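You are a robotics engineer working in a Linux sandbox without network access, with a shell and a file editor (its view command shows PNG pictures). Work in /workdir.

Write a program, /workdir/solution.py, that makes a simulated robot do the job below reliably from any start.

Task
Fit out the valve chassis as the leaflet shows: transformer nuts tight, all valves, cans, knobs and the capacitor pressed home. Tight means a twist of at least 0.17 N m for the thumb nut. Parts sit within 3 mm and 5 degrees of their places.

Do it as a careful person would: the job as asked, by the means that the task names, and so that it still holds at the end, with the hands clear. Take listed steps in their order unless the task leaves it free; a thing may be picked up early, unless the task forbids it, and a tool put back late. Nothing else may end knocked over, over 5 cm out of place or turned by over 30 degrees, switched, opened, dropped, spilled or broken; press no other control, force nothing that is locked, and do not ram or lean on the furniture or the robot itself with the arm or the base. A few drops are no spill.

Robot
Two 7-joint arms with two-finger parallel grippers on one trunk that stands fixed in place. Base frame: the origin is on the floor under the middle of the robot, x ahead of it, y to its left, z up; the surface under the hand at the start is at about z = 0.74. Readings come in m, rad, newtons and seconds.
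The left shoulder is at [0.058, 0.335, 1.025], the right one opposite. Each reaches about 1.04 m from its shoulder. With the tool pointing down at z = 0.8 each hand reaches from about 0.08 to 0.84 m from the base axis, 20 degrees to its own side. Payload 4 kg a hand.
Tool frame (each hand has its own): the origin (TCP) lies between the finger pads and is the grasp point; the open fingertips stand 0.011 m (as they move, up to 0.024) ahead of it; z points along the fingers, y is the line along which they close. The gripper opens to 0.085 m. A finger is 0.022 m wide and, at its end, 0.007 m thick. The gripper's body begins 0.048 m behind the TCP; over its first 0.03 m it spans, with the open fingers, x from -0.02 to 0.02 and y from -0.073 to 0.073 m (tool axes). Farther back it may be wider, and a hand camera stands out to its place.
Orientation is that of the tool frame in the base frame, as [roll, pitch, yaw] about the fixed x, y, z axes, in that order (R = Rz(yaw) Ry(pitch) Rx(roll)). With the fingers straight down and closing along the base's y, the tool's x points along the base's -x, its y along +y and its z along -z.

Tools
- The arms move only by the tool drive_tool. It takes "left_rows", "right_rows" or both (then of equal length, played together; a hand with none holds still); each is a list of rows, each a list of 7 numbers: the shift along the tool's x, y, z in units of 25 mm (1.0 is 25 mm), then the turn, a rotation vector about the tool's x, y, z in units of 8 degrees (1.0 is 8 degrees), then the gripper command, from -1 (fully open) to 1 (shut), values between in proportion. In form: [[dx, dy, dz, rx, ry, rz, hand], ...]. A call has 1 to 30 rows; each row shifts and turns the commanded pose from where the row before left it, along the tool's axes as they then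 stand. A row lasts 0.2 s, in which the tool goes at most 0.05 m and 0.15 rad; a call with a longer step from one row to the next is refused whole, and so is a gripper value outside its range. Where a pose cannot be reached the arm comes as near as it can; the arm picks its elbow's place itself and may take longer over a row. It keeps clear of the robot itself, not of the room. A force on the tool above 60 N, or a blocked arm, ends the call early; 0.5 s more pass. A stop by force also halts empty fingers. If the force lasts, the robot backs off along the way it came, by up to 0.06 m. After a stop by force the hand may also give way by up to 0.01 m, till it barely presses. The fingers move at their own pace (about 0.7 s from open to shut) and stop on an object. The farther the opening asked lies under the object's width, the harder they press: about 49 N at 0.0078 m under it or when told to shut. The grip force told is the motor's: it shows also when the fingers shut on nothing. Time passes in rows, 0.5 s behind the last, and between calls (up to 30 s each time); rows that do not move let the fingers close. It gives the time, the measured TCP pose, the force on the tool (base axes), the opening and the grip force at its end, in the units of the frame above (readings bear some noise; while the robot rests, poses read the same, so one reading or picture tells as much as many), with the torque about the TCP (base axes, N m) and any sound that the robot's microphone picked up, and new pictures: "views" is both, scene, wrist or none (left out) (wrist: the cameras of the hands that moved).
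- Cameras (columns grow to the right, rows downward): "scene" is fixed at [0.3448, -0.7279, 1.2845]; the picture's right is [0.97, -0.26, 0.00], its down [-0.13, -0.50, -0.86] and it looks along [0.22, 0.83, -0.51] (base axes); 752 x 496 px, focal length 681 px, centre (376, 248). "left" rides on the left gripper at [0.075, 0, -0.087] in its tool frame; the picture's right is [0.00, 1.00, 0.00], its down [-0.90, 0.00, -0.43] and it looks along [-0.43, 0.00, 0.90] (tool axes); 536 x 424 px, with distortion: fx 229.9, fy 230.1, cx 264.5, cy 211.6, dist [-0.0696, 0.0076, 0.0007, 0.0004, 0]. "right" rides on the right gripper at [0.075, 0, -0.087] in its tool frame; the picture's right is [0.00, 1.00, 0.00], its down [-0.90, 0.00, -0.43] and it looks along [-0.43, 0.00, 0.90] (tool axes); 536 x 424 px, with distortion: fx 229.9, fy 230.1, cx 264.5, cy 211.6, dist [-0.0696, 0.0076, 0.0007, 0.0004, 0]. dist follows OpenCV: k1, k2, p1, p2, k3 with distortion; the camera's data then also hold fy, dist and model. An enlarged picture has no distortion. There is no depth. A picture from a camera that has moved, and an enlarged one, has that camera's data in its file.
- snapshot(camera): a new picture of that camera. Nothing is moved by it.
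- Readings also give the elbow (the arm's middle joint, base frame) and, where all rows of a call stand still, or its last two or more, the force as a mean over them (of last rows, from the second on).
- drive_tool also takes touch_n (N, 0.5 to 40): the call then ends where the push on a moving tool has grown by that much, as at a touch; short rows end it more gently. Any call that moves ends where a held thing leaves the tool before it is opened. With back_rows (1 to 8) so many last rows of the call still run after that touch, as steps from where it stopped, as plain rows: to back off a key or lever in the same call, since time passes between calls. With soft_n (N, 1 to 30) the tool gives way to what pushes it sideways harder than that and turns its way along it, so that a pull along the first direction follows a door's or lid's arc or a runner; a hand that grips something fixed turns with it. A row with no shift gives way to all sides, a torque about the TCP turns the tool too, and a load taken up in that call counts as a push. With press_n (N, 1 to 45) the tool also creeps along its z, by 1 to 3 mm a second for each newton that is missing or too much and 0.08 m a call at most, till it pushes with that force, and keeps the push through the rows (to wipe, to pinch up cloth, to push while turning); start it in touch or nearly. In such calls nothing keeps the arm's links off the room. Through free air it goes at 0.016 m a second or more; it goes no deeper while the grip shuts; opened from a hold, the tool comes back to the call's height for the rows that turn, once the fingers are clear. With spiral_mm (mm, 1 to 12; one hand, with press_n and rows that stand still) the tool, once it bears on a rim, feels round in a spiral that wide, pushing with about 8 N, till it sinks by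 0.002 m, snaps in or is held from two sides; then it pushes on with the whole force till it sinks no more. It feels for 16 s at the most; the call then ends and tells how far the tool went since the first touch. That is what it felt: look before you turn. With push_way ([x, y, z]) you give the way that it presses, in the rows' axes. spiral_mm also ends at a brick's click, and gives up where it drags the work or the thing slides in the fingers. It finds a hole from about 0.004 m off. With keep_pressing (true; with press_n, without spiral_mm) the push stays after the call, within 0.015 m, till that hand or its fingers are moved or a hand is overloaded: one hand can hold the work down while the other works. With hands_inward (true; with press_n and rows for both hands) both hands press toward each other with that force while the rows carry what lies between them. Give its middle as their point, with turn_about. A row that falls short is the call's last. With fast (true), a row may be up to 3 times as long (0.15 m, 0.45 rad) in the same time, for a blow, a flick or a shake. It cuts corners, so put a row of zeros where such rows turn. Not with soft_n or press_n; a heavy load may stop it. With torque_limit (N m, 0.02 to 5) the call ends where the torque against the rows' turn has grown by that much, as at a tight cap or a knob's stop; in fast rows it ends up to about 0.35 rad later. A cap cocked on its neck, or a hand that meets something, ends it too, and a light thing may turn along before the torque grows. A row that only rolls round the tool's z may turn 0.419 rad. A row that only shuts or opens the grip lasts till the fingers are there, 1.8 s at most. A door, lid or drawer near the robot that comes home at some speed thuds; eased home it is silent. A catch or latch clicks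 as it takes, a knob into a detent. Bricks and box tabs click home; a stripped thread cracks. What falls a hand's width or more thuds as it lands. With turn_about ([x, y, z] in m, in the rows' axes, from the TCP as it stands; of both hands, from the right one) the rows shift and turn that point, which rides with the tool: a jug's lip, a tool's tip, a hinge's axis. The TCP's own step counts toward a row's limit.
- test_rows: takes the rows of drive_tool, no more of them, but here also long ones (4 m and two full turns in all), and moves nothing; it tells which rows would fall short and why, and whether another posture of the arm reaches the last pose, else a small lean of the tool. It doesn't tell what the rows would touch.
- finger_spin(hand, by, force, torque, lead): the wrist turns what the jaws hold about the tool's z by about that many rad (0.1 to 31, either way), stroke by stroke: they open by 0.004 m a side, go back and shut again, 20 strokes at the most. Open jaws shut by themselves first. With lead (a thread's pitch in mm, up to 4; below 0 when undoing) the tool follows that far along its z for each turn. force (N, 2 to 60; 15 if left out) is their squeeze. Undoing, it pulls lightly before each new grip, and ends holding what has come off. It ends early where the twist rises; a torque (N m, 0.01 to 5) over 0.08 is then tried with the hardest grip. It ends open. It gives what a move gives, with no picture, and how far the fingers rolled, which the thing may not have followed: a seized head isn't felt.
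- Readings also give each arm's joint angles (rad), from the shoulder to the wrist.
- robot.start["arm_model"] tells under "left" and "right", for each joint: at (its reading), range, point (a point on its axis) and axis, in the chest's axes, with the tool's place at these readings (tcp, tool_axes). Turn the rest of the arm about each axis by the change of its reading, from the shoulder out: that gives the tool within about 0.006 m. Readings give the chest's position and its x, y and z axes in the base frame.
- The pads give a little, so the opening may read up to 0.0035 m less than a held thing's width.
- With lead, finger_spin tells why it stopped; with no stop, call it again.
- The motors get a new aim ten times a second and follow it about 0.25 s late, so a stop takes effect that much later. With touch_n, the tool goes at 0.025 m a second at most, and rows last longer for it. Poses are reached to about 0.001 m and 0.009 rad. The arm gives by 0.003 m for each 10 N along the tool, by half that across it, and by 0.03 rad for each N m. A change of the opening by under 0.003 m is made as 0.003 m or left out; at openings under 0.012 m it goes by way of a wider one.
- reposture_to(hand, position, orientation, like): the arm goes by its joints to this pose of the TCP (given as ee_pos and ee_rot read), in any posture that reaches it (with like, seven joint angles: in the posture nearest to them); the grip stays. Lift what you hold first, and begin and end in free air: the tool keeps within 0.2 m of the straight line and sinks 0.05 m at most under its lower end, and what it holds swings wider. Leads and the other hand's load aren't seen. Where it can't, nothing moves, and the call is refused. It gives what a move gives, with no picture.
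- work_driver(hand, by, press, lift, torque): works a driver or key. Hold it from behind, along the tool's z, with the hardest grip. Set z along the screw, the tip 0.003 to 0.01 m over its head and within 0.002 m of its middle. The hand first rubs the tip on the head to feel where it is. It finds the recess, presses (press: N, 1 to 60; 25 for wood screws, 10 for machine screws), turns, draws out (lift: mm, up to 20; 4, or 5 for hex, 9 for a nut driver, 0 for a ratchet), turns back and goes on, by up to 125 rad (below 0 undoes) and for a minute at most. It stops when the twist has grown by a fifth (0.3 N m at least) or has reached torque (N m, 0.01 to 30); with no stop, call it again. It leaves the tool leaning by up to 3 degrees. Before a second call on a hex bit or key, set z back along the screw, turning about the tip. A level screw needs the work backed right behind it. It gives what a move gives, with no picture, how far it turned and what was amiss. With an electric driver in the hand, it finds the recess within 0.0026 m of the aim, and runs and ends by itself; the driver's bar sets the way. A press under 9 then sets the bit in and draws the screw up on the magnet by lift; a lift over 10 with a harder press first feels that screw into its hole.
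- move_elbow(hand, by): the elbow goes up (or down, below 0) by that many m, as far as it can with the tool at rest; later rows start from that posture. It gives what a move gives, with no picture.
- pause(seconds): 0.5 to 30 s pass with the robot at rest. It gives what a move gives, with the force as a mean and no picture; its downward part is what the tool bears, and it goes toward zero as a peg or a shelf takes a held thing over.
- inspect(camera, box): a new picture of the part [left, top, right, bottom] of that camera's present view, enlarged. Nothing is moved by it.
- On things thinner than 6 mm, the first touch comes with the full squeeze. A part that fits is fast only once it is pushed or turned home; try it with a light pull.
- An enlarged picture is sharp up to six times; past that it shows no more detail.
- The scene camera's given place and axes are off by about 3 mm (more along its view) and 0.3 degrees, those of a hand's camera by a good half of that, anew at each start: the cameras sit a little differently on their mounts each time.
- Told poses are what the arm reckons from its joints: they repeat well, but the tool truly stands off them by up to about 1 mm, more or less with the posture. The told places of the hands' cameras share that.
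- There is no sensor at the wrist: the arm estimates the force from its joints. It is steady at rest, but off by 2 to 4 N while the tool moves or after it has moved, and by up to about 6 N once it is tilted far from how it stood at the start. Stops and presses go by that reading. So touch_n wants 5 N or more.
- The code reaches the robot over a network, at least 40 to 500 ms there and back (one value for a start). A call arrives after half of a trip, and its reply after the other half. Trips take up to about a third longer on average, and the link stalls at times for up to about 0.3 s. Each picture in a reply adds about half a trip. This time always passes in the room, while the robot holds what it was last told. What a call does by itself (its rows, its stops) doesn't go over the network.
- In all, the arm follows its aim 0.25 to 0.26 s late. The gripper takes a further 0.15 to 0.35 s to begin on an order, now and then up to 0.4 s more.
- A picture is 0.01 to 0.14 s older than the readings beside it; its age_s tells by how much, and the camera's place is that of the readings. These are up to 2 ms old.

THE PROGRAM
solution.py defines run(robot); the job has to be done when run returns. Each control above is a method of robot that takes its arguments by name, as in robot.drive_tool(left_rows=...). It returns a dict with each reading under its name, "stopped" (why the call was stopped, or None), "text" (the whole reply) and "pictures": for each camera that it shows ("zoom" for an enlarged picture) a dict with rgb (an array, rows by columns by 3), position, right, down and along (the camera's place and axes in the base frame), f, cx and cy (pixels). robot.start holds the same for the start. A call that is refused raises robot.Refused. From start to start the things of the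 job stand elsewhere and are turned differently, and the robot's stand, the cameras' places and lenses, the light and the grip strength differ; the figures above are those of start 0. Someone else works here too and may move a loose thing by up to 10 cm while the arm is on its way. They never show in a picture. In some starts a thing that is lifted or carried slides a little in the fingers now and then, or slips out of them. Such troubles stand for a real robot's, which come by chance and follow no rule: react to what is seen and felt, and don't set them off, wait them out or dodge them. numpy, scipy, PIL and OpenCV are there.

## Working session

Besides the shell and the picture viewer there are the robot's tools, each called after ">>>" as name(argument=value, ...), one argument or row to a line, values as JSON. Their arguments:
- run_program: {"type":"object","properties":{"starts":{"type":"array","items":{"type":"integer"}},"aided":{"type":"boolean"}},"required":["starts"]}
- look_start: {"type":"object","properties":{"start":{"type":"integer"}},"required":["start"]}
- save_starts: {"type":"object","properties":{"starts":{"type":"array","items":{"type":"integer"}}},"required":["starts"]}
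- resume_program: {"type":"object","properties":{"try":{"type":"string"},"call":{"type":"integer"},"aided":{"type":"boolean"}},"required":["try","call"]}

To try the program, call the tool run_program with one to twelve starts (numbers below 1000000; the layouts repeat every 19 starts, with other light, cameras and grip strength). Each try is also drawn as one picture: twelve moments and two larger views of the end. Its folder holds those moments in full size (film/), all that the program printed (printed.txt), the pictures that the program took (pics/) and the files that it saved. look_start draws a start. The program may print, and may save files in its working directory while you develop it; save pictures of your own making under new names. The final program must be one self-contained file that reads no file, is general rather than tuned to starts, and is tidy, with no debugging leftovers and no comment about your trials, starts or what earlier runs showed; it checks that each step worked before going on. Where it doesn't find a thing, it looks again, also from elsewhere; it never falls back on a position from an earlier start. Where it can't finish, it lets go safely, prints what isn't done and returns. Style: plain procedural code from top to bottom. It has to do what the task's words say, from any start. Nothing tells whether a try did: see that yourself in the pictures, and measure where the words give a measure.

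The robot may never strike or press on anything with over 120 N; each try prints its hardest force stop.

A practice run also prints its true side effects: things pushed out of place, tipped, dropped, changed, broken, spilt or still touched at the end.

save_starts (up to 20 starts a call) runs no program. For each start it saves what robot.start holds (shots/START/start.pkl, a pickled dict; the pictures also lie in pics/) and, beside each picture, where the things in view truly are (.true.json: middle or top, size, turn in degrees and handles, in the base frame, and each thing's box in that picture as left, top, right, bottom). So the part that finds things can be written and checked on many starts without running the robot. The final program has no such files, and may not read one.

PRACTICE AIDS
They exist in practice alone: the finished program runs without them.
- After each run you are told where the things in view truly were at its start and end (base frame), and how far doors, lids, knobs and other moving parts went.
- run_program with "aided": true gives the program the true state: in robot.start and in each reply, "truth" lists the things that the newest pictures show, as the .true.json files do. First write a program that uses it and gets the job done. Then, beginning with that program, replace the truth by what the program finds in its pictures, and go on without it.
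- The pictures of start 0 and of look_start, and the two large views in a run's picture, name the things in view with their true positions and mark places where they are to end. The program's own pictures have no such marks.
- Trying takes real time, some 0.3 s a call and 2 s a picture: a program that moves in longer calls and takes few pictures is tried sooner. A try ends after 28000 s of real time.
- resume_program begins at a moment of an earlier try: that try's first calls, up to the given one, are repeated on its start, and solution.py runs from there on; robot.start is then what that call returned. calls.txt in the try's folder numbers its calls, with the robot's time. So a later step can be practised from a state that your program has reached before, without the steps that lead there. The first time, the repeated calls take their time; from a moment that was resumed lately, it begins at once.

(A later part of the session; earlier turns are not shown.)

```bash
cd /workdir && cat src/40_find.py src/50_look.py
```

```text
# ---------------------------------------------------------------- finding things

def awkwardness(view, places):
    """Low for a camera that looks straight down on a place and has it well inside its picture."""
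    margin = margin_in(view, places)
    return np.linalg.norm((places - view.position)[..., :2], axis=-1) + np.maximum(55 - margin, 0) * 0.004 + (margin < 1)


def bench_map(views, height, scale, known=()):
    """All pictures joined into one map at this height, each place taken from the camera nearest above it."""
    middle, half = np.array([0.63, 0.08, height]), np.array([0.39, 0.74])
    tops = [set_background(top_view(view, middle, half, scale), known) for view in views]
    rows, columns = tops[0].seen.shape
    whole = SimpleNamespace(position=middle + 100 * UP, axes=tops[0].axes, focal=100 * scale, centre=np.array([columns // 2, rows // 2]))
    whole.places = back_project(whole, np.dstack(np.meshgrid(np.arange(columns), np.arange(rows))), height)
    whole.owner = np.argmin([awkwardness(view, whole.places) for view in views], axis=0)
    pick = (whole.owner, *np.indices((rows, columns)))
    whole.image, whole.seen, whole.strange = (np.array([getattr(top, name) for top in tops])[pick] for name in ("image", "seen", "rest"))
    return set_background(whole, [])


def best_of(items):
    return max(items, key=lambda item: item.fit)


def match_all(tops, item, reach):
    matches = [match(top, item, reach) for top in tops]
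    found = thing(item.kind, np.mean([each.centre for each in matches], axis=0), item.axes)
    found.fit = np.mean([each.fit for each in matches])
    return found


def refine(tops, item, reach, steps=(8, 4, 2, 1)):
    """Shift and turn a thing, in ever smaller steps of degrees, till it fits these top views best."""
    best = match_all(tops, item, reach)
    for step in np.radians(steps):
        best = best_of([best] + [match_all(tops, thing(best.kind, best.centre, yawed(angle) @ best.axes), 0.004) for angle in (-step, step)])
    return best


def find_large(views, kind, top_height, known):
    """Look for the chassis or a rack all over the bench."""
    whole = set_background(bench_map(views, TABLE + top_height, 250), known)
    centre = [0.63, 0.08, TABLE + SHAPES[kind].length / 2]
    rough = sorted((match(whole, thing(kind, centre, yawed(angle)), 0.8) for angle in np.radians(np.arange(0, 360, 7.2))), key=lambda item: item.fit)
    fine = [set_background(bench_map(views, TABLE + top_height, 500), known)]
    return best_of([refine(fine, item, 0.012, (3, 1.5, 0.7, 0.4)) for item in rough[-3:]])


def find_leaflet_and_wall(job, views):
    """The leaflet is known by its foot on the bench, the side wall by the end of the mat."""
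    whole = bench_map(views, TABLE, 500, [job.chassis])
    red, blue, brightness = np.moveaxis(cv2.blur(whole.image, (3, 3)), -1, 0)
    mat = whole.seen & (np.hypot(red, blue) < 0.6)
    job.wall = whole.places[mat.sum(1) > 0.4 * mat.sum(1).max(), 0, 1].max()
    paper = whole.seen & (np.hypot(red - 1.7, blue - 0.3) < 0.6) & (brightness > -0.15) & (whole.strange > 1.5) & (whole.places[..., 0] > 0.7)
    paper = cv2.morphologyEx(cv2.morphologyEx(paper.astype(np.uint8), cv2.MORPH_OPEN, np.ones((9, 2))), cv2.MORPH_CLOSE, np.ones((5, 5)))
    front = whole.places[np.arange(len(paper)), paper.argmax(1)][paper.any(1)]
    best = (0.1 * 500, None)
    for angle in np.radians(np.arange(-20, 20.1, 0.5)):
        depth, along, _ = (front @ yawed(angle)).T
        together = (np.abs(depth - depth[:, None]) < 0.004) & (np.abs(along - along[:, None] - LEAFLET_WIDTH / 2) < LEAFLET_WIDTH / 2 + 0.002)
        if len(front) and together.sum(1).max() > best[0]:
            foot = front[together[together.sum(1).argmax()]]
            best = len(foot), [thing("leaflet", (foot[0] + foot[-1]) / 2, yawed(angle))]
    return best[1] or []


def sight_landmarks(job, view, hiding, reach):
    """The chassis's landmarks that a picture shows, each with its pixel."""
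    scale = min(2000, 1.2 * view.focal / (view.position[2] - TABLE - PLATE / 1000))
    top = top_view(view, spot_on(job.chassis, 0, 0, PLATE), 0.2, scale)
    expected = render(top, [job.chassis, *fitted_parts(job), *hiding])[..., :3]
    half, span = int(0.018 * scale), int(reach * scale)
    sightings = []
    for mark in LANDMARKS:
        point = spot_on(job.chassis, *mark)
        pixel = project(top, point)
        u, v = np.round(pixel).astype(int)
        window = np.s_[v - half - span:v + half + span + 1, u - half - span:u + half + span + 1]
        if top.seen[max(v - half + 2, 0):v + half - 1, max(u - half + 2, 0):u + half - 1].all() and margin_in(top, point) > half + span + 1:
            scores = cv2.matchTemplate(top.image[window], expected[v - half:v + half + 1, u - half:u + half + 1], cv2.TM_CCOEFF_NORMED)
            x, y, fraction = peak(scores)
            if scores[y, x] > 0.8 and scores[y, x] == scores.max():
                sightings.append((mark, project(view, back_project(top, pixel + (x, y) + fraction - span, point[2]))))
    return sightings


def fit_chassis(job, views, reach, hiding=(), calibrate=False):
    """Place the chassis by its landmarks and, if asked, measure how the cameras sit. Tells how many landmarks agree."""
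    seen = [(view, sight_landmarks(job, view, hiding, reach)) for view in views]
    seen = [(view, *map(np.array, zip(*sightings))) for view, sightings in seen if sightings]
    if sum(len(marks) for _, marks, _ in seen) < 2:
        return 0
    centre, axes = job.chassis.centre, job.chassis.axes

    def misses(guess):
        job.chassis.centre, job.chassis.axes = centre + [guess[0], guess[1], 0], yawed(guess[2]) @ axes
        if calibrate:
            job.mount = dict(zip(HANDS, guess[3:].reshape(2, 6)))
        found = [back_project(remount(view, job.mount[view.hand]), pixels, TABLE + marks[:, 2:] / 1000) for view, marks, pixels in seen]
        told = [job.chassis.centre + marks @ job.chassis.axes.T / 1000 for _, marks, _ in seen]
        return (np.vstack(found) - np.vstack(told))[:, :2].ravel() / 0.0005

    spread = np.r_[0.02, 0.02, 0.05 if calibrate else 0.01, ([0.002] * 3 + [0.003] * 3) * 2 * calibrate]
    start = np.r_[0, 0, 0, np.concatenate([job.mount[hand] for hand in HANDS])][:len(spread)]
    answer = least_squares(lambda guess: np.r_[misses(guess), guess / spread], start, x_scale=spread, loss="soft_l1").x
    agreeing = (np.hypot(*misses(answer).reshape(-1, 2).T) < 3).sum()
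    for view in views:
        remount(view, job.mount[view.hand])
    return agreeing


def fitted_parts(job):
    return [thing(kind, spot_on(job.chassis, *place), job.chassis.axes) for kind, place in job.fitted]


def fixtures(job):
    return [job.chassis, *job.furniture, *fitted_parts(job)] if job.chassis else []


def floor_at(job, point):
    """The height of what a part rests on here: the bench, a rack or the chassis's plate."""
    for item in [job.chassis, *job.furniture]:
        if item.kind in SIZES and (np.abs((point - item.centre) @ item.axes)[:2] * 2000 < SIZES[item.kind]).all():
            return TABLE + (PLATE / 1000 if item is job.chassis else SHAPES[item.kind].length)
    return TABLE


def is_lying(part):
    return abs(part.axes[2, 2]) < 0.5


def flipped(part):
    return thing(part.kind, part.centre, part.axes @ turn([np.pi, 0, 0]))


def resting_poses(job, kind, view, place):
    """The ways in which a part seen toward this place may be resting."""
    model = SHAPES[kind]
    if kind == "transformer":
        ways = [(yawed(angle), model.length / 2) for angle in np.radians(np.arange(0, 180, 15))]
    else:
        ways = [(np.eye(3), model.length / 2)] + [(turn([np.pi, 0, 0]), model.length / 2)] * ("valve" not in kind and kind != "nut")
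        ways += [(yawed(angle) @ turn([0, np.pi / 2, 0]), model.radius) for angle in np.radians(np.arange(0, 360 if "valve" in kind else 180, 18))]
    poses = []
    for axes, height in ways:
        for floor in (TABLE, TABLE + SHAPES["large rack"].length, TABLE + PLATE / 1000):
            sunk = 0.0065 * (model.pins > 0 and floor > TABLE and axes[2, 2] > 0.5)
            centre = back_project(view, project(view, place), floor + height - sunk)
            if abs(floor_at(job, centre) - floor) < 0.001:
                poses.append(thing(kind, centre, axes))
    return poses


def overlap(a, b):
    """Whether two parts would take up the same room."""
    core = a.centre + np.linspace(-0.4, 0.4, 7)[:, None] * SHAPES[a.kind].length * a.axes[:, 2]
    return clearance(core, solids_of(b)) < 0.6 * SHAPES[a.kind].radius


def views_of(views, part, known, most, scale):
    """Top views round a part, from the cameras nearest above it."""
    near = sorted(views, key=lambda view: awkwardness(view, part.centre))
    near = near[:1] + [view for view in near[1:most] if margin_in(view, part.centre) >= 50]
    return [set_background(top_view(view, part.centre, 0.09, scale), known) for view in near]


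def end_marks(view, part):
    """How plainly a lying part shows thin bright marks where its pins, or its lid's ring, should be; and the view's slant on them."""
    model = SHAPES[part.kind]
    outward, depths = (-part.axes[:, 2], np.linspace(0.001, 0.005, 9)) if model.pins else (part.axes[:, 2], np.linspace(0, 0.001, 3))
    end = part.centre + outward * model.length / 2
    points = end - depths[:, None, None] * outward + np.linspace(-0.012, 0.012, 61)[:, None] * unit(np.cross(UP, outward))
    pixels = project(view, points).astype(np.float32)
    profile = cv2.remap(view.image[..., 2], pixels[..., 0], pixels[..., 1], cv2.INTER_LINEAR).mean(0, keepdims=True)
    marks = (profile - cv2.morphologyEx(profile, cv2.MORPH_OPEN, np.ones((1, 13))))[0, 7:-7].max()
    return marks, unit(view.position - end) @ outward * (margin_in(view, end) > 15)


def right_way_round(views, known, part, scale):
    """Which end of a lying part is its base."""
    if not is_lying(part):
        return part
    ways = [match_all(views_of(views, part, known, 2, scale), way, 0.008) for way in (part, flipped(part))]
    if part.kind not in ("capacitor", "coil can", "screening can"):
        return best_of(ways)
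    vote = 0.0
    for view in views:
        if margin_in(view, part.centre) > 30:
            top, = views_of([view], part, known, 1, scale)
            for sign, way in zip((1, -1), ways):
                marks, slant = end_marks(view, match(top, way, 0.004))
                weight = np.clip(slant + 0.08 if SHAPES[part.kind].pins else slant - 0.08, 0, 0.25)
                vote += sign * weight * np.clip(marks - 0.22, -0.2, 0.2)
    return ways[0] if vote >= 0 else ways[1]


def merit(part):
    """A match's fit beside what is usual for its kind, less a doubt where it rests in an unlikely way."""
    unlikely = is_lying(part) if part.kind in FLAT_PARTS else not is_lying(part)
    return part.fit / USUAL_FIT.get(part.kind, 0.85) - 0.15 * unlikely


def candidates_at(job, views, view, place, kinds, known):
    """The likeliest parts, of these kinds, to be what a picture shows at a place."""
    top = set_background(top_view(view, place, 0.11, 300), known)
    rough = []
    for kind in kinds:
        matches = [match(top, pose, SHAPES[kind].length / 3 + 0.01) for pose in resting_poses(job, kind, view, place)]
        for lying in (True, False):
            rough += sorted((part for part in matches if is_lying(part) == lying), key=merit)[-1:]
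    rough = sorted(rough, key=merit)[-3:]
    return [refine(views_of(views, part, known, 2, 700), part, 0.006, (6, 3)) for part in rough if part.fit > 0.1]


def find_parts(job, views):
    """The loose parts: every spot that the known things leave unexplained is tried against each missing kind."""
    wanted = {kind: SHAPES[kind].count - sum(fitted == kind for fitted, _ in job.fitted) for kind in PARTS}
    found, tried = [], []
    for least in (0.45, 0.3, 0.15):
        missing = [kind for kind in PARTS if sum(part.kind == kind for part in found) < wanted[kind]]
        if not missing:
            break
        known = fixtures(job) + found
        whole = bench_map(views, TABLE + 0.012, 500, known)
        blobs = cv2.GaussianBlur(cv2.erode(np.minimum(whole.strange, 5), np.ones((3, 3))), (0, 0), 3)
        x, y, _ = np.moveaxis(whole.places, -1, 0)
        seeds = (blobs == cv2.dilate(blobs, np.ones((13, 13)))) & (blobs > 0.7) & (x < 0.95) & (y < job.wall - 0.01)
        tried = [candidate for candidate in tried if candidate.fit > 0.15]
        for place, owner in zip(whole.places[seeds], whole.owner[seeds]):
            if clearance(place[None], [solid for item in job.furniture if item.kind == "leaflet" for solid in solids_of(item)]) > 0:
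                tried += candidates_at(job, views, views[owner], place, missing, known)
        for candidate in sorted(tried, key=merit, reverse=True):
            room = sum(part.kind == candidate.kind for part in found) < wanted[candidate.kind]
            if room and candidate.fit > least and not any(overlap(candidate, part) or overlap(part, candidate) for part in found):
                found.append(candidate)
    for i, part in enumerate(found):
        known = fixtures(job) + found[:i] + found[i + 1:]
        part = right_way_round(views, known, part, 1200)
        found[i] = refine(views_of(views, part, known, 2, 1200), part, 0.004, (3, 1.5))
    return found


# ---------------------------------------------------------------- looking

def look(job, hand, point):
    """An enlarged picture round a point."""
    position, axes = pose_of(job, hand)
    local = ((point - position) @ axes - CAMERA_AT) @ CAMERA_AXES
    column, row = np.clip(local[:2] / local[2] * 230 + [264, 212], [134, 106], [402, 318]).astype(int).tolist()
    reply = job.robot.inspect(camera=hand, box=[column - 134, row - 106, column + 134, row + 106])
    return make_view(reply["pictures"]["zoom"], hand, job.mount[hand])


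def viewpoint(hand, spot, distance, roll=0.0):
    """A pose from which the hand's camera sees a spot past the fingers, as nearly from above as the arm allows."""
    outward = unit((spot - SHOULDER[hand]) * [1, 1, 0])
    poses = []
    for lean in np.radians([0, 7, 14, 21, 28, 35]):
        axes = turn(lean * np.cross(outward, UP)) @ tool_axes(yawed(roll) @ outward, -UP)
        poses.append((spot - axes @ (distance * unit([-0.12, 0, 1]) + CAMERA_AT), axes))
    return min(poses, key=lambda pose: max(strain(hand, pose), 0.8))


def sweep(job):
    """Pictures of the whole bench, taken with both hands, from other spots each time."""
    offset = np.array([(0, 0, 0), (0.04, -0.06, 0), (-0.03, 0.04, 0)][job.sweeps % 3])
    job.sweeps += 1
    views = []
    for i, y in enumerate((0.55, 0.35, 0.15)):
        for x in (0.42, 0.62, 0.82)[::(-1) ** i]:
            spots = {"left": np.array([x, min(y + offset[1], 0.55), TABLE]) + offset * [1, 0, 0], "right": np.array([x, y - 0.6, TABLE]) + offset}
            travel(job, {hand: viewpoint(hand, spots[hand], 0.36) for hand in HANDS})
            views += [look(job, hand, spots[hand]) for hand in HANDS]
    return views


def calibration_views(job):
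    """The chassis seen by each hand with its wrist rolled both ways, which shows how the camera sits."""
    views = []
    for hand in HANDS:
        spot = min((spot_on(job.chassis, x, 0, PLATE) for x in (-40, 40)), key=lambda spot: np.linalg.norm(spot - SHOULDER[hand]))
        for roll in (1.9, -1.9):
            send(job, hand, viewpoint(hand, spot, 0.27, roll))
            views.append(look(job, hand, spot))
    return views


def survey(job):
    """Find the chassis, what stands round it and all loose parts anew."""
    for hand in HANDS:
        job.hold[hand], job.opening[hand] = None, 0.06
    views = sweep(job)
    if not job.chassis or fit_chassis(job, views, 0.008) < 10:
        earlier, job.chassis = job.chassis, find_large(views, "chassis", PLATE / 1000, [])
        if fit_chassis(job, views, 0.008) < 6:
            job.chassis = earlier
            raise Trouble("the chassis is not to be seen")
    job.furniture = find_leaflet_and_wall(job, views)
    if not job.calibrated:
        views += calibration_views(job)
        for reach in (0.008, 0.003):
            job.calibrated = fit_chassis(job, views, reach, calibrate=True) > 15
    for kind in RACK_HOLES:
        rack_found = find_large(views, kind, SHAPES[kind].length, fixtures(job))
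        job.furniture += [rack_found] * (rack_found.fit > 0.5)
    job.loose, job.views = find_parts(job, views), views


def look_closely(job, hand, part):
    """Check a part from just above it, and correct its place, its turn and which end is which."""
    view = look(job, hand, part.centre)
    known = fixtures(job) + [other for other in job.loose if other is not part]
    tops = views_of([view], part, known, 1, 1500)
    turns = (6, 3, 1.5, 0.7) if is_lying(part) or part.kind == "transformer" else ()
    found = refine(tops, part, 0.015, turns)
    if merit(found) < (0.55 if is_lying(part) or part.kind in FLAT_PARTS else 0.2):
        raise Trouble(f"the {part.kind} is no longer where it was")
    found = refine(tops, right_way_round([view] + job.views, known, found, 1500), 0.005, turns[2:])
    part.centre, part.axes = found.centre, found.axes
```

```bash
cd /workdir && cat src/60_plan.py src/70_act.py src/90_run.py
```

```text
# ---------------------------------------------------------------- choosing grasps

def hold_of(part, pose):
    """A part's place in the frame of the tool that takes it; round parts get their y along the jaws."""
    position, axes = pose
    own = part.axes
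    if part.kind != "transformer" and abs(axes[:, 1] @ own[:, 2]) < 0.5:
        own = tool_axes(np.cross(axes[:, 1], own[:, 2]), own[:, 2])
    return thing(part.kind, (part.centre - position) @ axes, axes.T @ own)


def carrying(hold, centre, axes):
    """The tool pose that puts a held part at this place."""
    tool = axes @ hold.axes.T
    return centre - tool @ hold.centre, tool


def carried(hold, pose):
    return thing(hold.kind, pose[0] + pose[1] @ hold.centre, pose[1] @ hold.axes)


def grip_lines(part):
    """Where the jaws can close on a part: a cost, the point between them, their direction and the part's width there."""
    model, axis = SHAPES[part.kind], part.axes[:, 2]
    if part.kind == "transformer":
        return [(2.0 * i, part.centre, sign * part.axes[:, i], SIZES["transformer"][i] / 1000) for i in (0, 1) for sign in (1, -1)]
    if not is_lying(part):
        point = part.centre + UP * (model.length / 2 - model.dome - 0.003)
        return [(0.0, point, heading(angle), 2 * model.radius) for angle in np.radians(np.arange(0, 360, 20))]
    across = np.cross(UP, axis)
    near_base = model.length / 2 if part.kind in FLAT_PARTS else max(model.length - model.dome - 0.041, 0.01)
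    places = {0.0: near_base, 0.7: near_base + 0.007, 1.0: max(near_base - 0.012, 0.009), 1.2: model.length / 2, 1.5: model.length - model.dome - 0.008}
    lines = [(cost, part.centre + (place - model.length / 2) * axis, sign * across, 2 * model.radius) for cost, place in places.items() for sign in (1, -1)]
    if model.length < FULL_OPEN - 0.008:
        lines += [(3.0 + 150 * abs(aside), part.centre + aside * across, sign * axis, model.length) for aside in (0, -0.005, 0.005) for sign in (1, -1)]
    return lines


def grasps(job, part):
    """The ways to take a part that keep the fingertips off what it rests on, the plainest first."""
    floor, ways = floor_at(job, part.centre), []
    for cost, point, closing, width in grip_lines(part):
        rolls = (0, -12, 12, -22, 22) if is_lying(part) and abs(closing @ part.axes[:, 2]) < 0.5 else (0,)
        for roll, pitch, slack in product(rolls, (0, -15, 15, -30, 30, -45, 45), (0.014, 0.007)):
            axes = tool_axes(np.cross(UP, closing), -UP) @ turn([np.radians(roll), 0, 0]) @ turn([0, np.radians(pitch), 0])
            opening = min(width + slack, FULL_OPEN)
            droop = 0.011 * abs(axes[2, 0]) + (opening / 2 + 0.008) * abs(axes[2, 1])
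            deep, raised = (min((point[2] - floor - gap - droop) / -axes[2, 2], 0.015) for gap in (0.0015, 0.0045))
            for depth, shallow in ((deep, 0.0), (0.004, 1.0)) if is_lying(part) else ((raised, 0.0), (deep, 0.5)):
                if depth >= 0.003 and depth <= deep:
                    pose = point + axes[:, 2] * (depth - tip_ahead(width)), axes
                    total = cost + abs(pitch) / 25 + abs(roll) / 8 + shallow + (slack < 0.01)
                    ways.append(SimpleNamespace(cost=total, pose=pose, opening=opening, width=width))
    return sorted(ways, key=lambda way: way.cost)


def crowding(room):
    return np.inf if room < 0.0015 else 4 * max(0.0, 1 - room / 0.006)


def effort(hand, *poses):
    load = strain(hand, *poses)
    return np.inf if load > 1 else 2 * load


def hover_rise(job, kind, place):
    """How far above its place a part has to be to pass over all that stands on the chassis."""
    highest = max([91] + [z + 500 * SHAPES[other].length for other, (_, _, z) in job.fitted])
    return (highest + 16 - place[2]) / 1000 + SHAPES[kind].length / 2


def best_placing(job, hand, hold, place):
    """The best turn, about the upright, in which a held part can be brought home; and its cost."""
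    best = np.inf, None
    if hold.axes[2, 2] > (-0.999 if hold.kind == "nut" else -0.85 if hold.kind == "transformer" else -0.9):
        return best
    solids, rise = obstacles(job), hover_rise(job, hold.kind, place)
    opening = 2 * SHAPES[hold.kind].radius + 0.008 if abs(hold.axes[1, 1]) < 0.5 or hold.kind != "transformer" else 0.08
    for angle in np.radians(np.arange(0, 360, 180 if hold.kind == "transformer" else 15)):
        pose = carrying(hold, spot_on(job.chassis, *place), job.chassis.axes @ yawed(angle))
        cost = effort(hand, pose, shifted(pose, rise * UP)) + 0.2 * abs(posture(hand, pose)[2])
        if cost < best[0]:
            cost += crowding(clearance(hand_points(pose, opening), solids) - 0.001)
            best = min(best, (cost, angle), key=lambda option: option[0])
    return best


def best_receiving(job, hand, kind, taken, place):
    """The best hold from above, on a part whose lower `taken` metres lie in the other hand; and its cost."""
    model, best = SHAPES[kind], (np.inf, None)
    for lean, grip in product(np.radians([0, -8, 8, -16, 16, -24, 24]), (0.026, 0.018)):
        tips = 0.0045 if kind in FLAT_PARTS else max(model.length - model.dome - grip, taken + 0.011 * abs(np.sin(lean)))
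        held = model.length - model.dome - tips
        cost = 10 * abs(lean) + 120 * (0.026 - held)
        if cost < best[0] and held > 0.008:
            axes = turn([0, np.pi + lean, 0])
            hold = thing(kind, UP * (tip_ahead(2 * model.radius) - 0.008) + axes[:, 2] * (model.length / 2 - tips - 0.008), axes)
            best = min(best, (cost + best_placing(job, hand, hold, place)[0], hold), key=lambda option: option[0])
    return best


def onward(job, hand, hold, place, memo):
    """What can follow a grasp: its cost, and the hold for the other hand if the part is to be handed over."""
    slope, model = hold.axes[2, 2], SHAPES[hold.kind]
    if hold.kind != "transformer" and -0.05 < slope < 0.75 and abs(hold.axes[1, 2]) < 0.5:
        crossing = model.length / 2 - hold.centre[0] / hold.axes[0, 2]
        key = hand, round(crossing + 0.015 + 0.01 * slope, 3)
        if key not in memo:
            memo[key] = best_receiving(job, OTHER[hand], hold.kind, key[1], place)
        return 1 + memo[key][0], memo[key][1]
    key = hand, *np.round(hold.centre, 3), *np.round(hold.axes.ravel(), 2)
    if key not in memo:
        memo[key] = best_placing(job, hand, hold, place)[0]
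    return memo[key], None


def plan_pick(job, part, place):
    """The best hand and grasp for a part. Where none leads on to `place`, the part is to be put aside first."""
    floor = floor_at(job, part.centre)
    solids = [solid for solid in obstacles(job, part) if clearance(part.centre[None], [solid]) < 0.25
              and abs(solid[0][2] + solid[2][-1] - floor) > 0.001]
    best, memo = SimpleNamespace(cost=np.inf), {}
    for way in grasps(job, part):
        for hand in HANDS if way.cost < best.cost else ():
            hover = backed_off(way.pose, 0.065)
            distance, angle = apart(job.aim[hand], hover)
            cost = way.cost + effort(hand, way.pose, hover, shifted(way.pose, 0.025 * UP)) + min(8 * distance + 4 * angle, 1.0) + 0.1 * angle
            if cost < best.cost:
                hold = hold_of(part, way.pose)
                further, receiving = onward(job, hand, hold, place, memo) if place else (np.inf, None)
                cost += min(further, DETOUR)
            if cost < best.cost:
                cost += crowding(clearance(hand_points(way.pose, way.opening), solids))
            if cost < best.cost:
                best = SimpleNamespace(cost=cost, part=part, hand=hand, way=way, hover=hover, hold=hold, receiving=receiving, aside=further > DETOUR)
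    return best


def plan_handover(job, giver, receiving):
    """Poses for both hands, in a V low over the free bench, and the direction of the part's top there."""
    hold, taker, solids = job.hold[giver], OTHER[giver], obstacles(job)
    rise = np.pi / 4 - np.arcsin(hold.axes[2, 2]) / 2
    axes = tool_axes(np.cross([1.0, 0, 0], [0, SIDE[taker] * np.cos(rise), np.sin(rise)]), [0, SIDE[taker] * np.cos(rise), np.sin(rise)])
    opening, options = 2 * SHAPES[hold.kind].radius + 0.02, []
    for x, y, z in product((0.37, 0.43, 0.49, 0.55, 0.61), np.arange(-0.35, 0.31, 0.05), (0.82, 0.86, 0.9, 0.95)):
        centre = np.array([x, y, z])
        giving = min((carrying(hold, centre, axes @ yawed(angle)) for angle in (0, np.pi)), key=lambda pose: pose[1][2, 2])
        taking = max((carrying(receiving, centre, axes @ yawed(angle)) for angle in (np.pi / 2, -np.pi / 2)), key=lambda pose: pose[1][0, 0])
        below = clearance(np.array([[x, y, TABLE + 0.01]]), solids_of(job.chassis)[:1])
        cost = (effort(giver, giving) + effort(taker, taking, shifted(taking, 0.05 * axes[:, 2])) + 10 * z + 25 * max(0.1 - below, 0)
                + 10 * max(0.43 - x, 0) + 2 * np.linalg.norm(centre - job.aim[giver][0]))
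        options.append((cost, giving, taking))
    for cost, giving, taking in sorted(options, key=lambda option: option[0]):
        if cost < np.inf and min(room_at(solids, [giving], opening, hold), room_at(solids, [taking], opening)) > 0.02:
            return giving, taking, axes[:, 2]
    raise Trouble("there is no room to hand the part over")


def plan_aside(job, hand, axes, pickers):
    """A pose that sets the held part down in the open, resting as `axes` say, in easy reach of one of the `pickers`."""
    hold, solids, options = job.hold[hand], obstacles(job), []
    model = SHAPES[hold.kind]
    height = TABLE + (model.radius if abs(axes[2, 2]) < 0.5 else model.length / 2)
    for x, y in product(np.arange(0.34, 0.72, 0.03), np.arange(-0.42, 0.55, 0.03)):
        centre = np.array([x, y, height])
        free = clearance(np.array([[x, y, TABLE + 0.01]]), solids) - model.length / 2
        stretch = min(abs(np.linalg.norm((centre - SHOULDER[picker])[:2]) - 0.51) for picker in pickers)
        cost = 100 * max(0.05 - free, 0) + 100 * max(stretch - 0.15, 0) + 2 * np.linalg.norm(centre - job.aim[hand][0])
        for angle in np.radians(np.arange(0, 360, 45)) if free > 0.015 else ():
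            pose = carrying(hold, centre, yawed(angle) @ axes)
            options.append((cost + effort(hand, pose, shifted(pose, 0.05 * UP)) + 0.2 * apart(job.aim[hand], pose)[1], pose))
    for cost, pose in sorted(options, key=lambda option: option[0]):
        if cost < np.inf and clearance(hand_points(pose, min(job.now[hand + "_width"] + 0.014, FULL_OPEN)), solids) > 0.008:
            return pose
    raise Trouble("there is no room to put the part down")


def pickers_for(job, kind, place):
    """The hands that can take a part from a handy spot and get it to its place."""
    if kind in FLAT_PARTS:
        hold = thing(kind, UP * (0.0285 - SHAPES[kind].length / 2), turn([0, np.pi, 0]) @ yawed(np.pi / 2 * (kind == "transformer")))
        costs = {hand: best_placing(job, hand, hold, place)[0] for hand in HANDS}
    else:
        costs = {hand: best_receiving(job, OTHER[hand], kind, 0.025, place)[0] for hand in HANDS}
    return [hand for hand in HANDS if costs[hand] <= min(costs.values()) + 2]


# ---------------------------------------------------------------- handling parts

def heard(job, sound):
    return sound in job.now.get("heard", "")


def close_on(job, hand, width):
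    """Shut the jaws and check that they hold something of this width."""
    if not -0.004 < set_grip(job, hand, 0.0) - width < 0.0015:
        let_go(job, hand, max(width + 0.01 - job.now[hand + "_width"], 0.006))
        glide(job, hand, backed_off(job.aim[hand], 0.05))
        raise Trouble("the jaws did not close on the part as expected")


def feel_toward(job, hand, goal, force=10):
    """Go gently to a pose; if something is in the way, back out."""
    start = job.aim[hand]
    if glide(job, hand, goal, touch_n=force) and apart(job.aim[hand], goal)[0] > 0.004:
        glide(job, hand, start)
        raise Trouble("something is in the way of the fingers")


def pick(job, plan, place):
    """Look at the part from above its grasp, choose the grasp again by what is seen, and lift the part."""
    part = plan.part
    for _ in range(4):
        job.opening[plan.hand] = plan.way.opening
        send(job, plan.hand, plan.hover)
        look_closely(job, plan.hand, part)
        plan = plan_pick(job, part, place)
        if plan.cost == np.inf:
            raise Trouble(f"there is no room for the fingers round the {part.kind}")
        if np.max(np.divide(apart(job.aim[plan.hand], plan.hover), (0.025, 0.3))) < 1:
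            break
    else:
        raise Trouble(f"the {part.kind} looks different each time")
    hand, pose = plan.hand, plan.way.pose
    job.opening[hand] = plan.way.opening
    glide(job, hand, backed_off(pose, 0.035))
    feel_toward(job, hand, pose)
    close_on(job, hand, plan.way.width)
    job.hold[hand], job.loose = plan.hold, [other for other in job.loose if other is not part]
    glide(job, hand, shifted(pose, 0.025 * UP))
    return plan


def put_aside(job, hand, axes, pickers):
    """Set the held part down on the bench."""
    hold, pose = job.hold[hand], plan_aside(job, hand, axes, pickers)
    send(job, hand, shifted(pose, 0.03 * UP))
    glide(job, hand, shifted(pose, -0.001 * UP), touch_n=8)
    let_go(job, hand, 0.014)
    job.loose.append(carried(hold, pose))
    glide(job, hand, shifted(pose, 0.05 * UP))


def hand_over(job, giver, receiving):
    """The other hand takes the part over its top. Both pairs of jaws centre it, one across the other."""
    taker, model = OTHER[giver], SHAPES[receiving.kind]
    giving, taking, top = plan_handover(job, giver, receiving)
    job.opening[taker] = 2 * model.radius + 0.015
    travel(job, {giver: giving, taker: shifted(taking, (model.dome + 0.04) * top)})
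    feel_toward(job, taker, taking)
    close_on(job, taker, 2 * model.radius)
    let_go(job, giver, 0.02)
    job.hold[taker] = receiving
    glide(job, giver, backed_off(giving, 0.06))


def approach(job, hand, place):
    """Carry the held part over its place and measure the chassis from there. Gives the tool's pose with the part home."""
    hold = job.hold[hand]
    rise = hover_rise(job, hold.kind, place) * UP
    for _ in range(3):
        angle = best_placing(job, hand, hold, place)[1]
        if angle is None:
            raise Trouble(f"the place of the {hold.kind} is out of reach")
        planned = carrying(hold, spot_on(job.chassis, *place), job.chassis.axes @ yawed(angle))
        send(job, hand, shifted(planned, rise))
        view = look(job, hand, spot_on(job.chassis, *place[:2], PLATE))
        if fit_chassis(job, [view], 0.008, [carried(hold, pose_of(job, hand))]) < 2:
            find_chassis_again(job, hand)
            continue
        home = carrying(hold, spot_on(job.chassis, *place), job.chassis.axes @ yawed(angle))
        glide(job, hand, shifted(home, rise))
        return home
    raise Trouble("the chassis is not where it was")


def height_above(job, hand, home):
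    return job.now[hand + "_ee_pos"][2] - home[0][2]


def lower(job, hand, home, entry, force):
    """Go down till the part, which may first touch `entry` above its home, bears on something."""
    glide(job, hand, shifted(home, (entry + 0.012) * UP))
    glide(job, hand, shifted(home, -0.006 * UP), touch_n=force)


def press(job, hand, force, rows=3, **options):
    """Push straight down. Tells whether something snapped in."""
    drive(job, {hand: [job.aim[hand]] * rows}, press_n=force, push_way=(-job.aim[hand][1][2]).tolist(), **options)
    return heard(job, "snap")


def withdraw(job, hand, rise):
    """Go straight up from where the tool stands."""
    start = job.aim[hand]
    drive(job, {hand: [shifted(start, height * UP) for height in np.linspace(0.045, max(rise, 0.046), 3)]})


def seat_transformer(job, hand, home):
    lower(job, hand, home, 0.046, 12)
    for _ in range(3):
        if height_above(job, hand, home) > 0.012:
            press(job, hand, 10, spiral_mm=3)
            glide(job, hand, (np.r_[job.aim[hand][0][:2], home[0][2] - 0.006], home[1]), touch_n=14)
    if height_above(job, hand, home) > 0.012:
        raise Trouble("the transformer does not go over its studs")
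    let_go(job, hand, 0.01)


def screw_on_nut(job, hand, home):
    lower(job, hand, home, 0.011, 6)
    if height_above(job, hand, home) > 0.009:
        press(job, hand, 8, spiral_mm=3)
    start, job.hold[hand] = height_above(job, hand, home), None
    for _ in range(8):
        job.now = job.robot.finger_spin(hand=hand, by=20, force=15, torque=0.25, lead=0.8)
        job.aim[hand], job.opening[hand] = pose_of(job, hand), job.now[hand + "_width"]
        if job.now["stopped"]:
            break
    if "twist" not in (job.now["stopped"] or "") or start - height_above(job, hand, home) < 0.002:
        raise Trouble("the nut did not run down its stud")


def press_home(job, hand, home, kind):
    entry = {"screening can": 0.054, "knob": 0.012}.get(kind, 0.0065)
    lower(job, hand, home, entry, 6)
    snapped = heard(job, "snap") or press(job, hand, 28, spiral_mm=4) or press(job, hand, 36, rows=4)
    if not snapped and height_above(job, hand, home) > 0.003:
        raise Trouble(f"the {kind} does not go in")
    let_go(job, hand, 0.008)


def install(job, hand, place):
    kind = job.hold[hand].kind
    home = approach(job, hand, place)
    rise = hover_rise(job, kind, place)
    if kind == "transformer":
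        seat_transformer(job, hand, home)
    elif kind == "nut":
        screw_on_nut(job, hand, home)
    else:
        press_home(job, hand, home, kind)
    job.fitted.append((kind, place))
    withdraw(job, hand, rise)


# ---------------------------------------------------------------- the job

def choose_pick(job, kind, place):
    """The easiest part of this kind, or else a neighbour that has to go first; and the place that it is meant for."""
    parts = [part for part in job.loose if part.kind == kind]
    if not parts:
        raise Trouble(f"no loose {kind} is to be seen")
    plan = min((plan_pick(job, part, place) for part in parts), key=lambda plan: plan.cost)
    if plan.cost < np.inf:
        return plan, place
    neighbours = sorted(job.loose, key=lambda other: min(np.linalg.norm(other.centre - part.centre) for part in parts))
    for other in neighbours[len(parts):len(parts) + 3]:
        plan = plan_pick(job, other, None)
        if plan.cost < np.inf:
            return plan, None
    raise Trouble(f"there is no room for the fingers round the {kind}")


def fit_part(job, kind, place):
    """Fetch a part of this kind, by way of a handier spot if need be, and fit it at its place."""
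    for _ in range(5):
        plan = pick(job, *choose_pick(job, kind, place))
        if plan.aside:
            put_aside(job, plan.hand, carried(plan.hold, plan.way.pose).axes, pickers_for(job, kind, place))
            continue
        if plan.receiving:
            hand_over(job, plan.hand, plan.receiving)
        return install(job, OTHER[plan.hand] if plan.receiving else plan.hand, place)
    raise Trouble(f"no grasp brings the {kind} to its place")


def free_hands(job):
    """Lift the hands clear and put down whatever they still hold."""
    for hand in HANDS:
        hold = job.hold[hand]
        if job.now[hand + "_width"] < 0.008 or "left the tool" in (job.now["stopped"] or ""):
            hold = job.hold[hand] = None
        if hold:
            withdraw(job, hand, 0.06)
            axes = carried(hold, job.aim[hand]).axes
            put_aside(job, hand, axes, HANDS)


def run(robot):
    job = SimpleNamespace(robot=robot, now=robot.start, chassis=None, furniture=[], loose=[], fitted=[], views=[], wall=0.67,
                          sweeps=0, calibrated=False, mount={hand: np.zeros(6) for hand in HANDS},
                          hold=dict.fromkeys(HANDS), opening=dict.fromkeys(HANDS, FULL_OPEN))
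    job.aim = {hand: pose_of(job, hand) for hand in HANDS}
    unsure, setbacks = True, 0
    while len(job.fitted) < len(STEPS) and setbacks < 6:
        try:
            if unsure:
                free_hands(job)
                survey(job)
            fit_part(job, *STEPS[len(job.fitted)])
            unsure, setbacks = False, 0
        except (Trouble, robot.Refused) as trouble:
            print(f"Setback: {trouble}.")
            unsure, setbacks = True, setbacks + 1
    free_hands(job)
    travel(job, {hand: parked(hand) for hand in HANDS})
    for kind, _ in STEPS[len(job.fitted):]:
        print(f"Not done: {kind}.")
```

```bash
cd /workdir && cat tmp/dev.py tmp/evalfind.py tmp/evalall.sh exp/util.py; cat tmp/mont.py
```

```text
import sys,pickle,glob,time
import numpy as np
for f in sorted(glob.glob('/workdir/src/*.py')): exec(compile(open(f).read(),f,'exec'))
np.set_printoptions(suppress=True,linewidth=200,precision=4)
def load(f): return pickle.load(open(f,'rb'))
def survey_views(i):
    d=load(f'/workdir/data/survey{i}.pkl')
    return [make_view(p,p['hand'],np.zeros(6)) for p in d['pics']],d['truth']
def unfeat(F):
    F=F[...,:3]+np.array([10*(80-140)/368,10*(118-140)/368,np.log(368)])
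    tot=np.exp(F[...,2]);a=F[...,0]*tot/10;b=F[...,1]*tot/10;g=(tot-30-a-b)/3
    return np.clip(np.stack([g+a,g,g+b],-1),0,255).astype(np.uint8)
def show(im,f='/workdir/tmp/m.png'): cv2.imwrite(f,np.ascontiguousarray(im[:,:,::-1]))
def grid(L,n):
    h=max(a.shape[0] for a in L);w=max(a.shape[1] for a in L);o=np.zeros((h*((len(L)+n-1)//n),w*n,3),np.uint8)
    for i,a in enumerate(L): o[i//n*h:i//n*h+a.shape[0],i%n*w:i%n*w+a.shape[1]]=a
    return o
cv2.setNumThreads(1)
np.set_printoptions(legacy='1.25')
import sys
exec(open('/workdir/tmp/dev.py').read())
TI=load('/workdir/tmp/truthitems.pkl')
def perceive(V):
    job=SimpleNamespace(fitted=[],mount={h:np.zeros(6) for h in HANDS},furniture=[]);t=[time.process_time()]
    job.chassis=find_large(V,'chassis',.045,[]);f0=job.chassis.fit;t.append(time.process_time())
    n=[fit_chassis(job,V,.008,calibrate=True),fit_chassis(job,V,.003,calibrate=True)];t.append(time.process_time())
    job.furniture=find_leaflet_and_wall(job,V)
    for k in ('large rack','small rack'): job.furniture.append(find_large(V,k,.015,[job.chassis]+job.furniture))
    t.append(time.process_time());job.loose=find_parts(job,V);t.append(time.process_time())
    return job,f0,n,np.diff(t)
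if __name__=='__main__':
  for i in map(int,sys.argv[1:]):
    V,T=survey_views(i);job,f0,n,t=perceive(V);c=TI[i][0]
    print(i,'chassis',round(f0,2),n,np.round((job.chassis.centre-c.centre)[:2]*1000,1),round(np.degrees(turn_vector(job.chassis.axes@c.axes.T)[2]),1),'furn',[(f.kind[:5],round(f.fit,2)) for f in job.furniture],'wall',round(job.wall,3),'t',np.round(t,1),'N',len(job.loose))
    used=[];s=''
    for it in TI[i][1:]:
        p=min(job.loose,key=lambda p:np.linalg.norm(p.centre-it.centre));d=np.linalg.norm(p.centre-it.centre)*1000;a=np.degrees(np.arccos(np.clip(p.axes[:,2]@it.axes[:,2],-1,1)));used.append(id(p))
        if p.kind!=it.kind or d>5.5 or a>7 or p.fit<.45: s+=f'   {it.kind} {it.centre} -> {p.kind} d {d:.1f} a {a:.0f} fit {p.fit:.2f}\n'
    print(s+'   extra',[(p.kind,round(p.fit,2),round(p.axes[2,2])) for p in job.loose if id(p) not in used],flush=True)
    pickle.dump(job,open(f'/workdir/data/world{i}.pkl','wb'))
export OMP_NUM_THREADS=1; cd /workdir; (python3 tmp/evalfind.py 0 1 2 3 4 5 6 7 8 9 > tmp/a.txt 2>&1 &  python3 tmp/evalfind.py 10 11 12 13 14 15 16 17 18 > tmp/b.txt 2>&1; wait); cat tmp/a.txt tmp/b.txt | sed "s/('leafl', -1.0), //; s/chassis //; s/'//g" | tr '\n' '#' | sed 's/#   extra/ /g' | tr '#' '\n'
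import pickle,os,time
T0=time.time()
np.set_printoptions(suppress=True,linewidth=200,precision=4)
def mkjob(robot):
    s=robot.start
    job=SimpleNamespace(robot=robot,now=s,opening={h:(s[h+'_width'] if s[h+'_grip_force']<5 else 0) for h in HANDS},shoulder={'left':np.array([.058,.335,1.025]),'right':np.array([.058,-.335,1.025])})
    job.aim={h:pose_of(job,h) for h in HANDS};return job
def rep(job,h,tag='',p=None,R=None):
    r=job.now;q,Q=pose_of(job,h)
    print(tag,h,'t',r['time_s'],'real',round(time.time()-T0),'p',q,*(() if p is None else ('err',np.round((q-p)*1000,1),np.round(turn_vector(Q@R.T)*1000,1))),'F',r[h+'_force'],'w',r[h+'_width'],r[h+'_grip_force'],(r['stopped'] or '')[-150:], {k:r[k] for k in r if k not in BASE and 'allow' not in k and 'stopped' not in k and OTHER[h]+'_mean' not in k})
BASE={'stopped','text','time_s','truth','pictures','chest position','chest axes'}|{h+k for h in HANDS for k in ('_ee_pos','_ee_rot','_force','_wrist_torque','_width','_grip_force','_joint angles','_elbow')}
def go(job,h,p,R,w=None,tag='go'):
    if w is not None: job.opening[h]=w
    p=np.array(p,float)
    drive(job,{h:path_between(job,h,job.aim[h],(p,R),wrist_roll(job,h))});rep(job,h,tag,p,R)
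def save(r,name):
    for k,p in r['pictures'].items():
        cv2.imwrite(name+'.png',p['rgb'][:,:,::-1]);pickle.dump(p,open(name+'.pkl','wb'))
def gl(job,h,p,R=None,tag='gl',**kw):
    p=np.array(p,float);glide(job,h,p,R,**kw);rep(job,h,tag,p,job.aim[h][1] if R is None else R)
def grip(job,h,w):
    set_grip(job,h,w);rep(job,h,'grip')
def still(job,h,n=3,tag='still',**kw):
    drive(job,{h:[job.aim[h]]*n},**kw);rep(job,h,tag)
def scene_zoom(job,P,name,half=55):
    s=job.robot.start['pictures']['scene'] if not hasattr(job,'sc') else job.sc
    d=np.array(P)-s['position'];u=s['cx']+s['f']*(d@s['right'])/(d@s['along']);v=s['cy']+s['f']*(d@s['down'])/(d@s['along'])
    save(job.robot.inspect(camera='scene',box=[int(u-half*1.5),int(v-half),int(u+half*1.5),int(v+half)]),name)
def other_look(job,h,P,name,dist=.16,az=None,el=.35):
    az=-SIDE[h]*np.pi/2 if az is None else az
    d=heading(az)*np.cos(el)-UP*np.sin(el)
    R=tool_axes(UP,d);go(job,h,np.array(P)-d*dist-R@CAMERA_AT,R,.085,'look')
    save(job.robot.inspect(camera=h,box=[200,50,330,153]),name)
import sys
from PIL import Image
# mont.py out cols [-r] files
out=sys.argv[1]; cols=int(sys.argv[2]); fs=sys.argv[3:]
rot=False
if fs[0]=='-r': rot=True; fs=fs[1:]
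sc=1
if fs[0].startswith('-s'): sc=float(fs[0][2:]); fs=fs[1:]
ims=[Image.open(f).convert('RGB') for f in fs]
if rot: ims=[i.rotate(180) for i in ims]
if sc!=1: ims=[i.resize((int(i.width*sc),int(i.height*sc)),Image.LANCZOS) for i in ims]
w=max(i.width for i in ims);h=max(i.height for i in ims)
rows=(len(ims)+cols-1)//cols
im=Image.new('RGB',(w*cols,h*rows))
for j,i in enumerate(ims): im.paste(i,((j%cols)*w,(j//cols)*h))
im.save(out)
```

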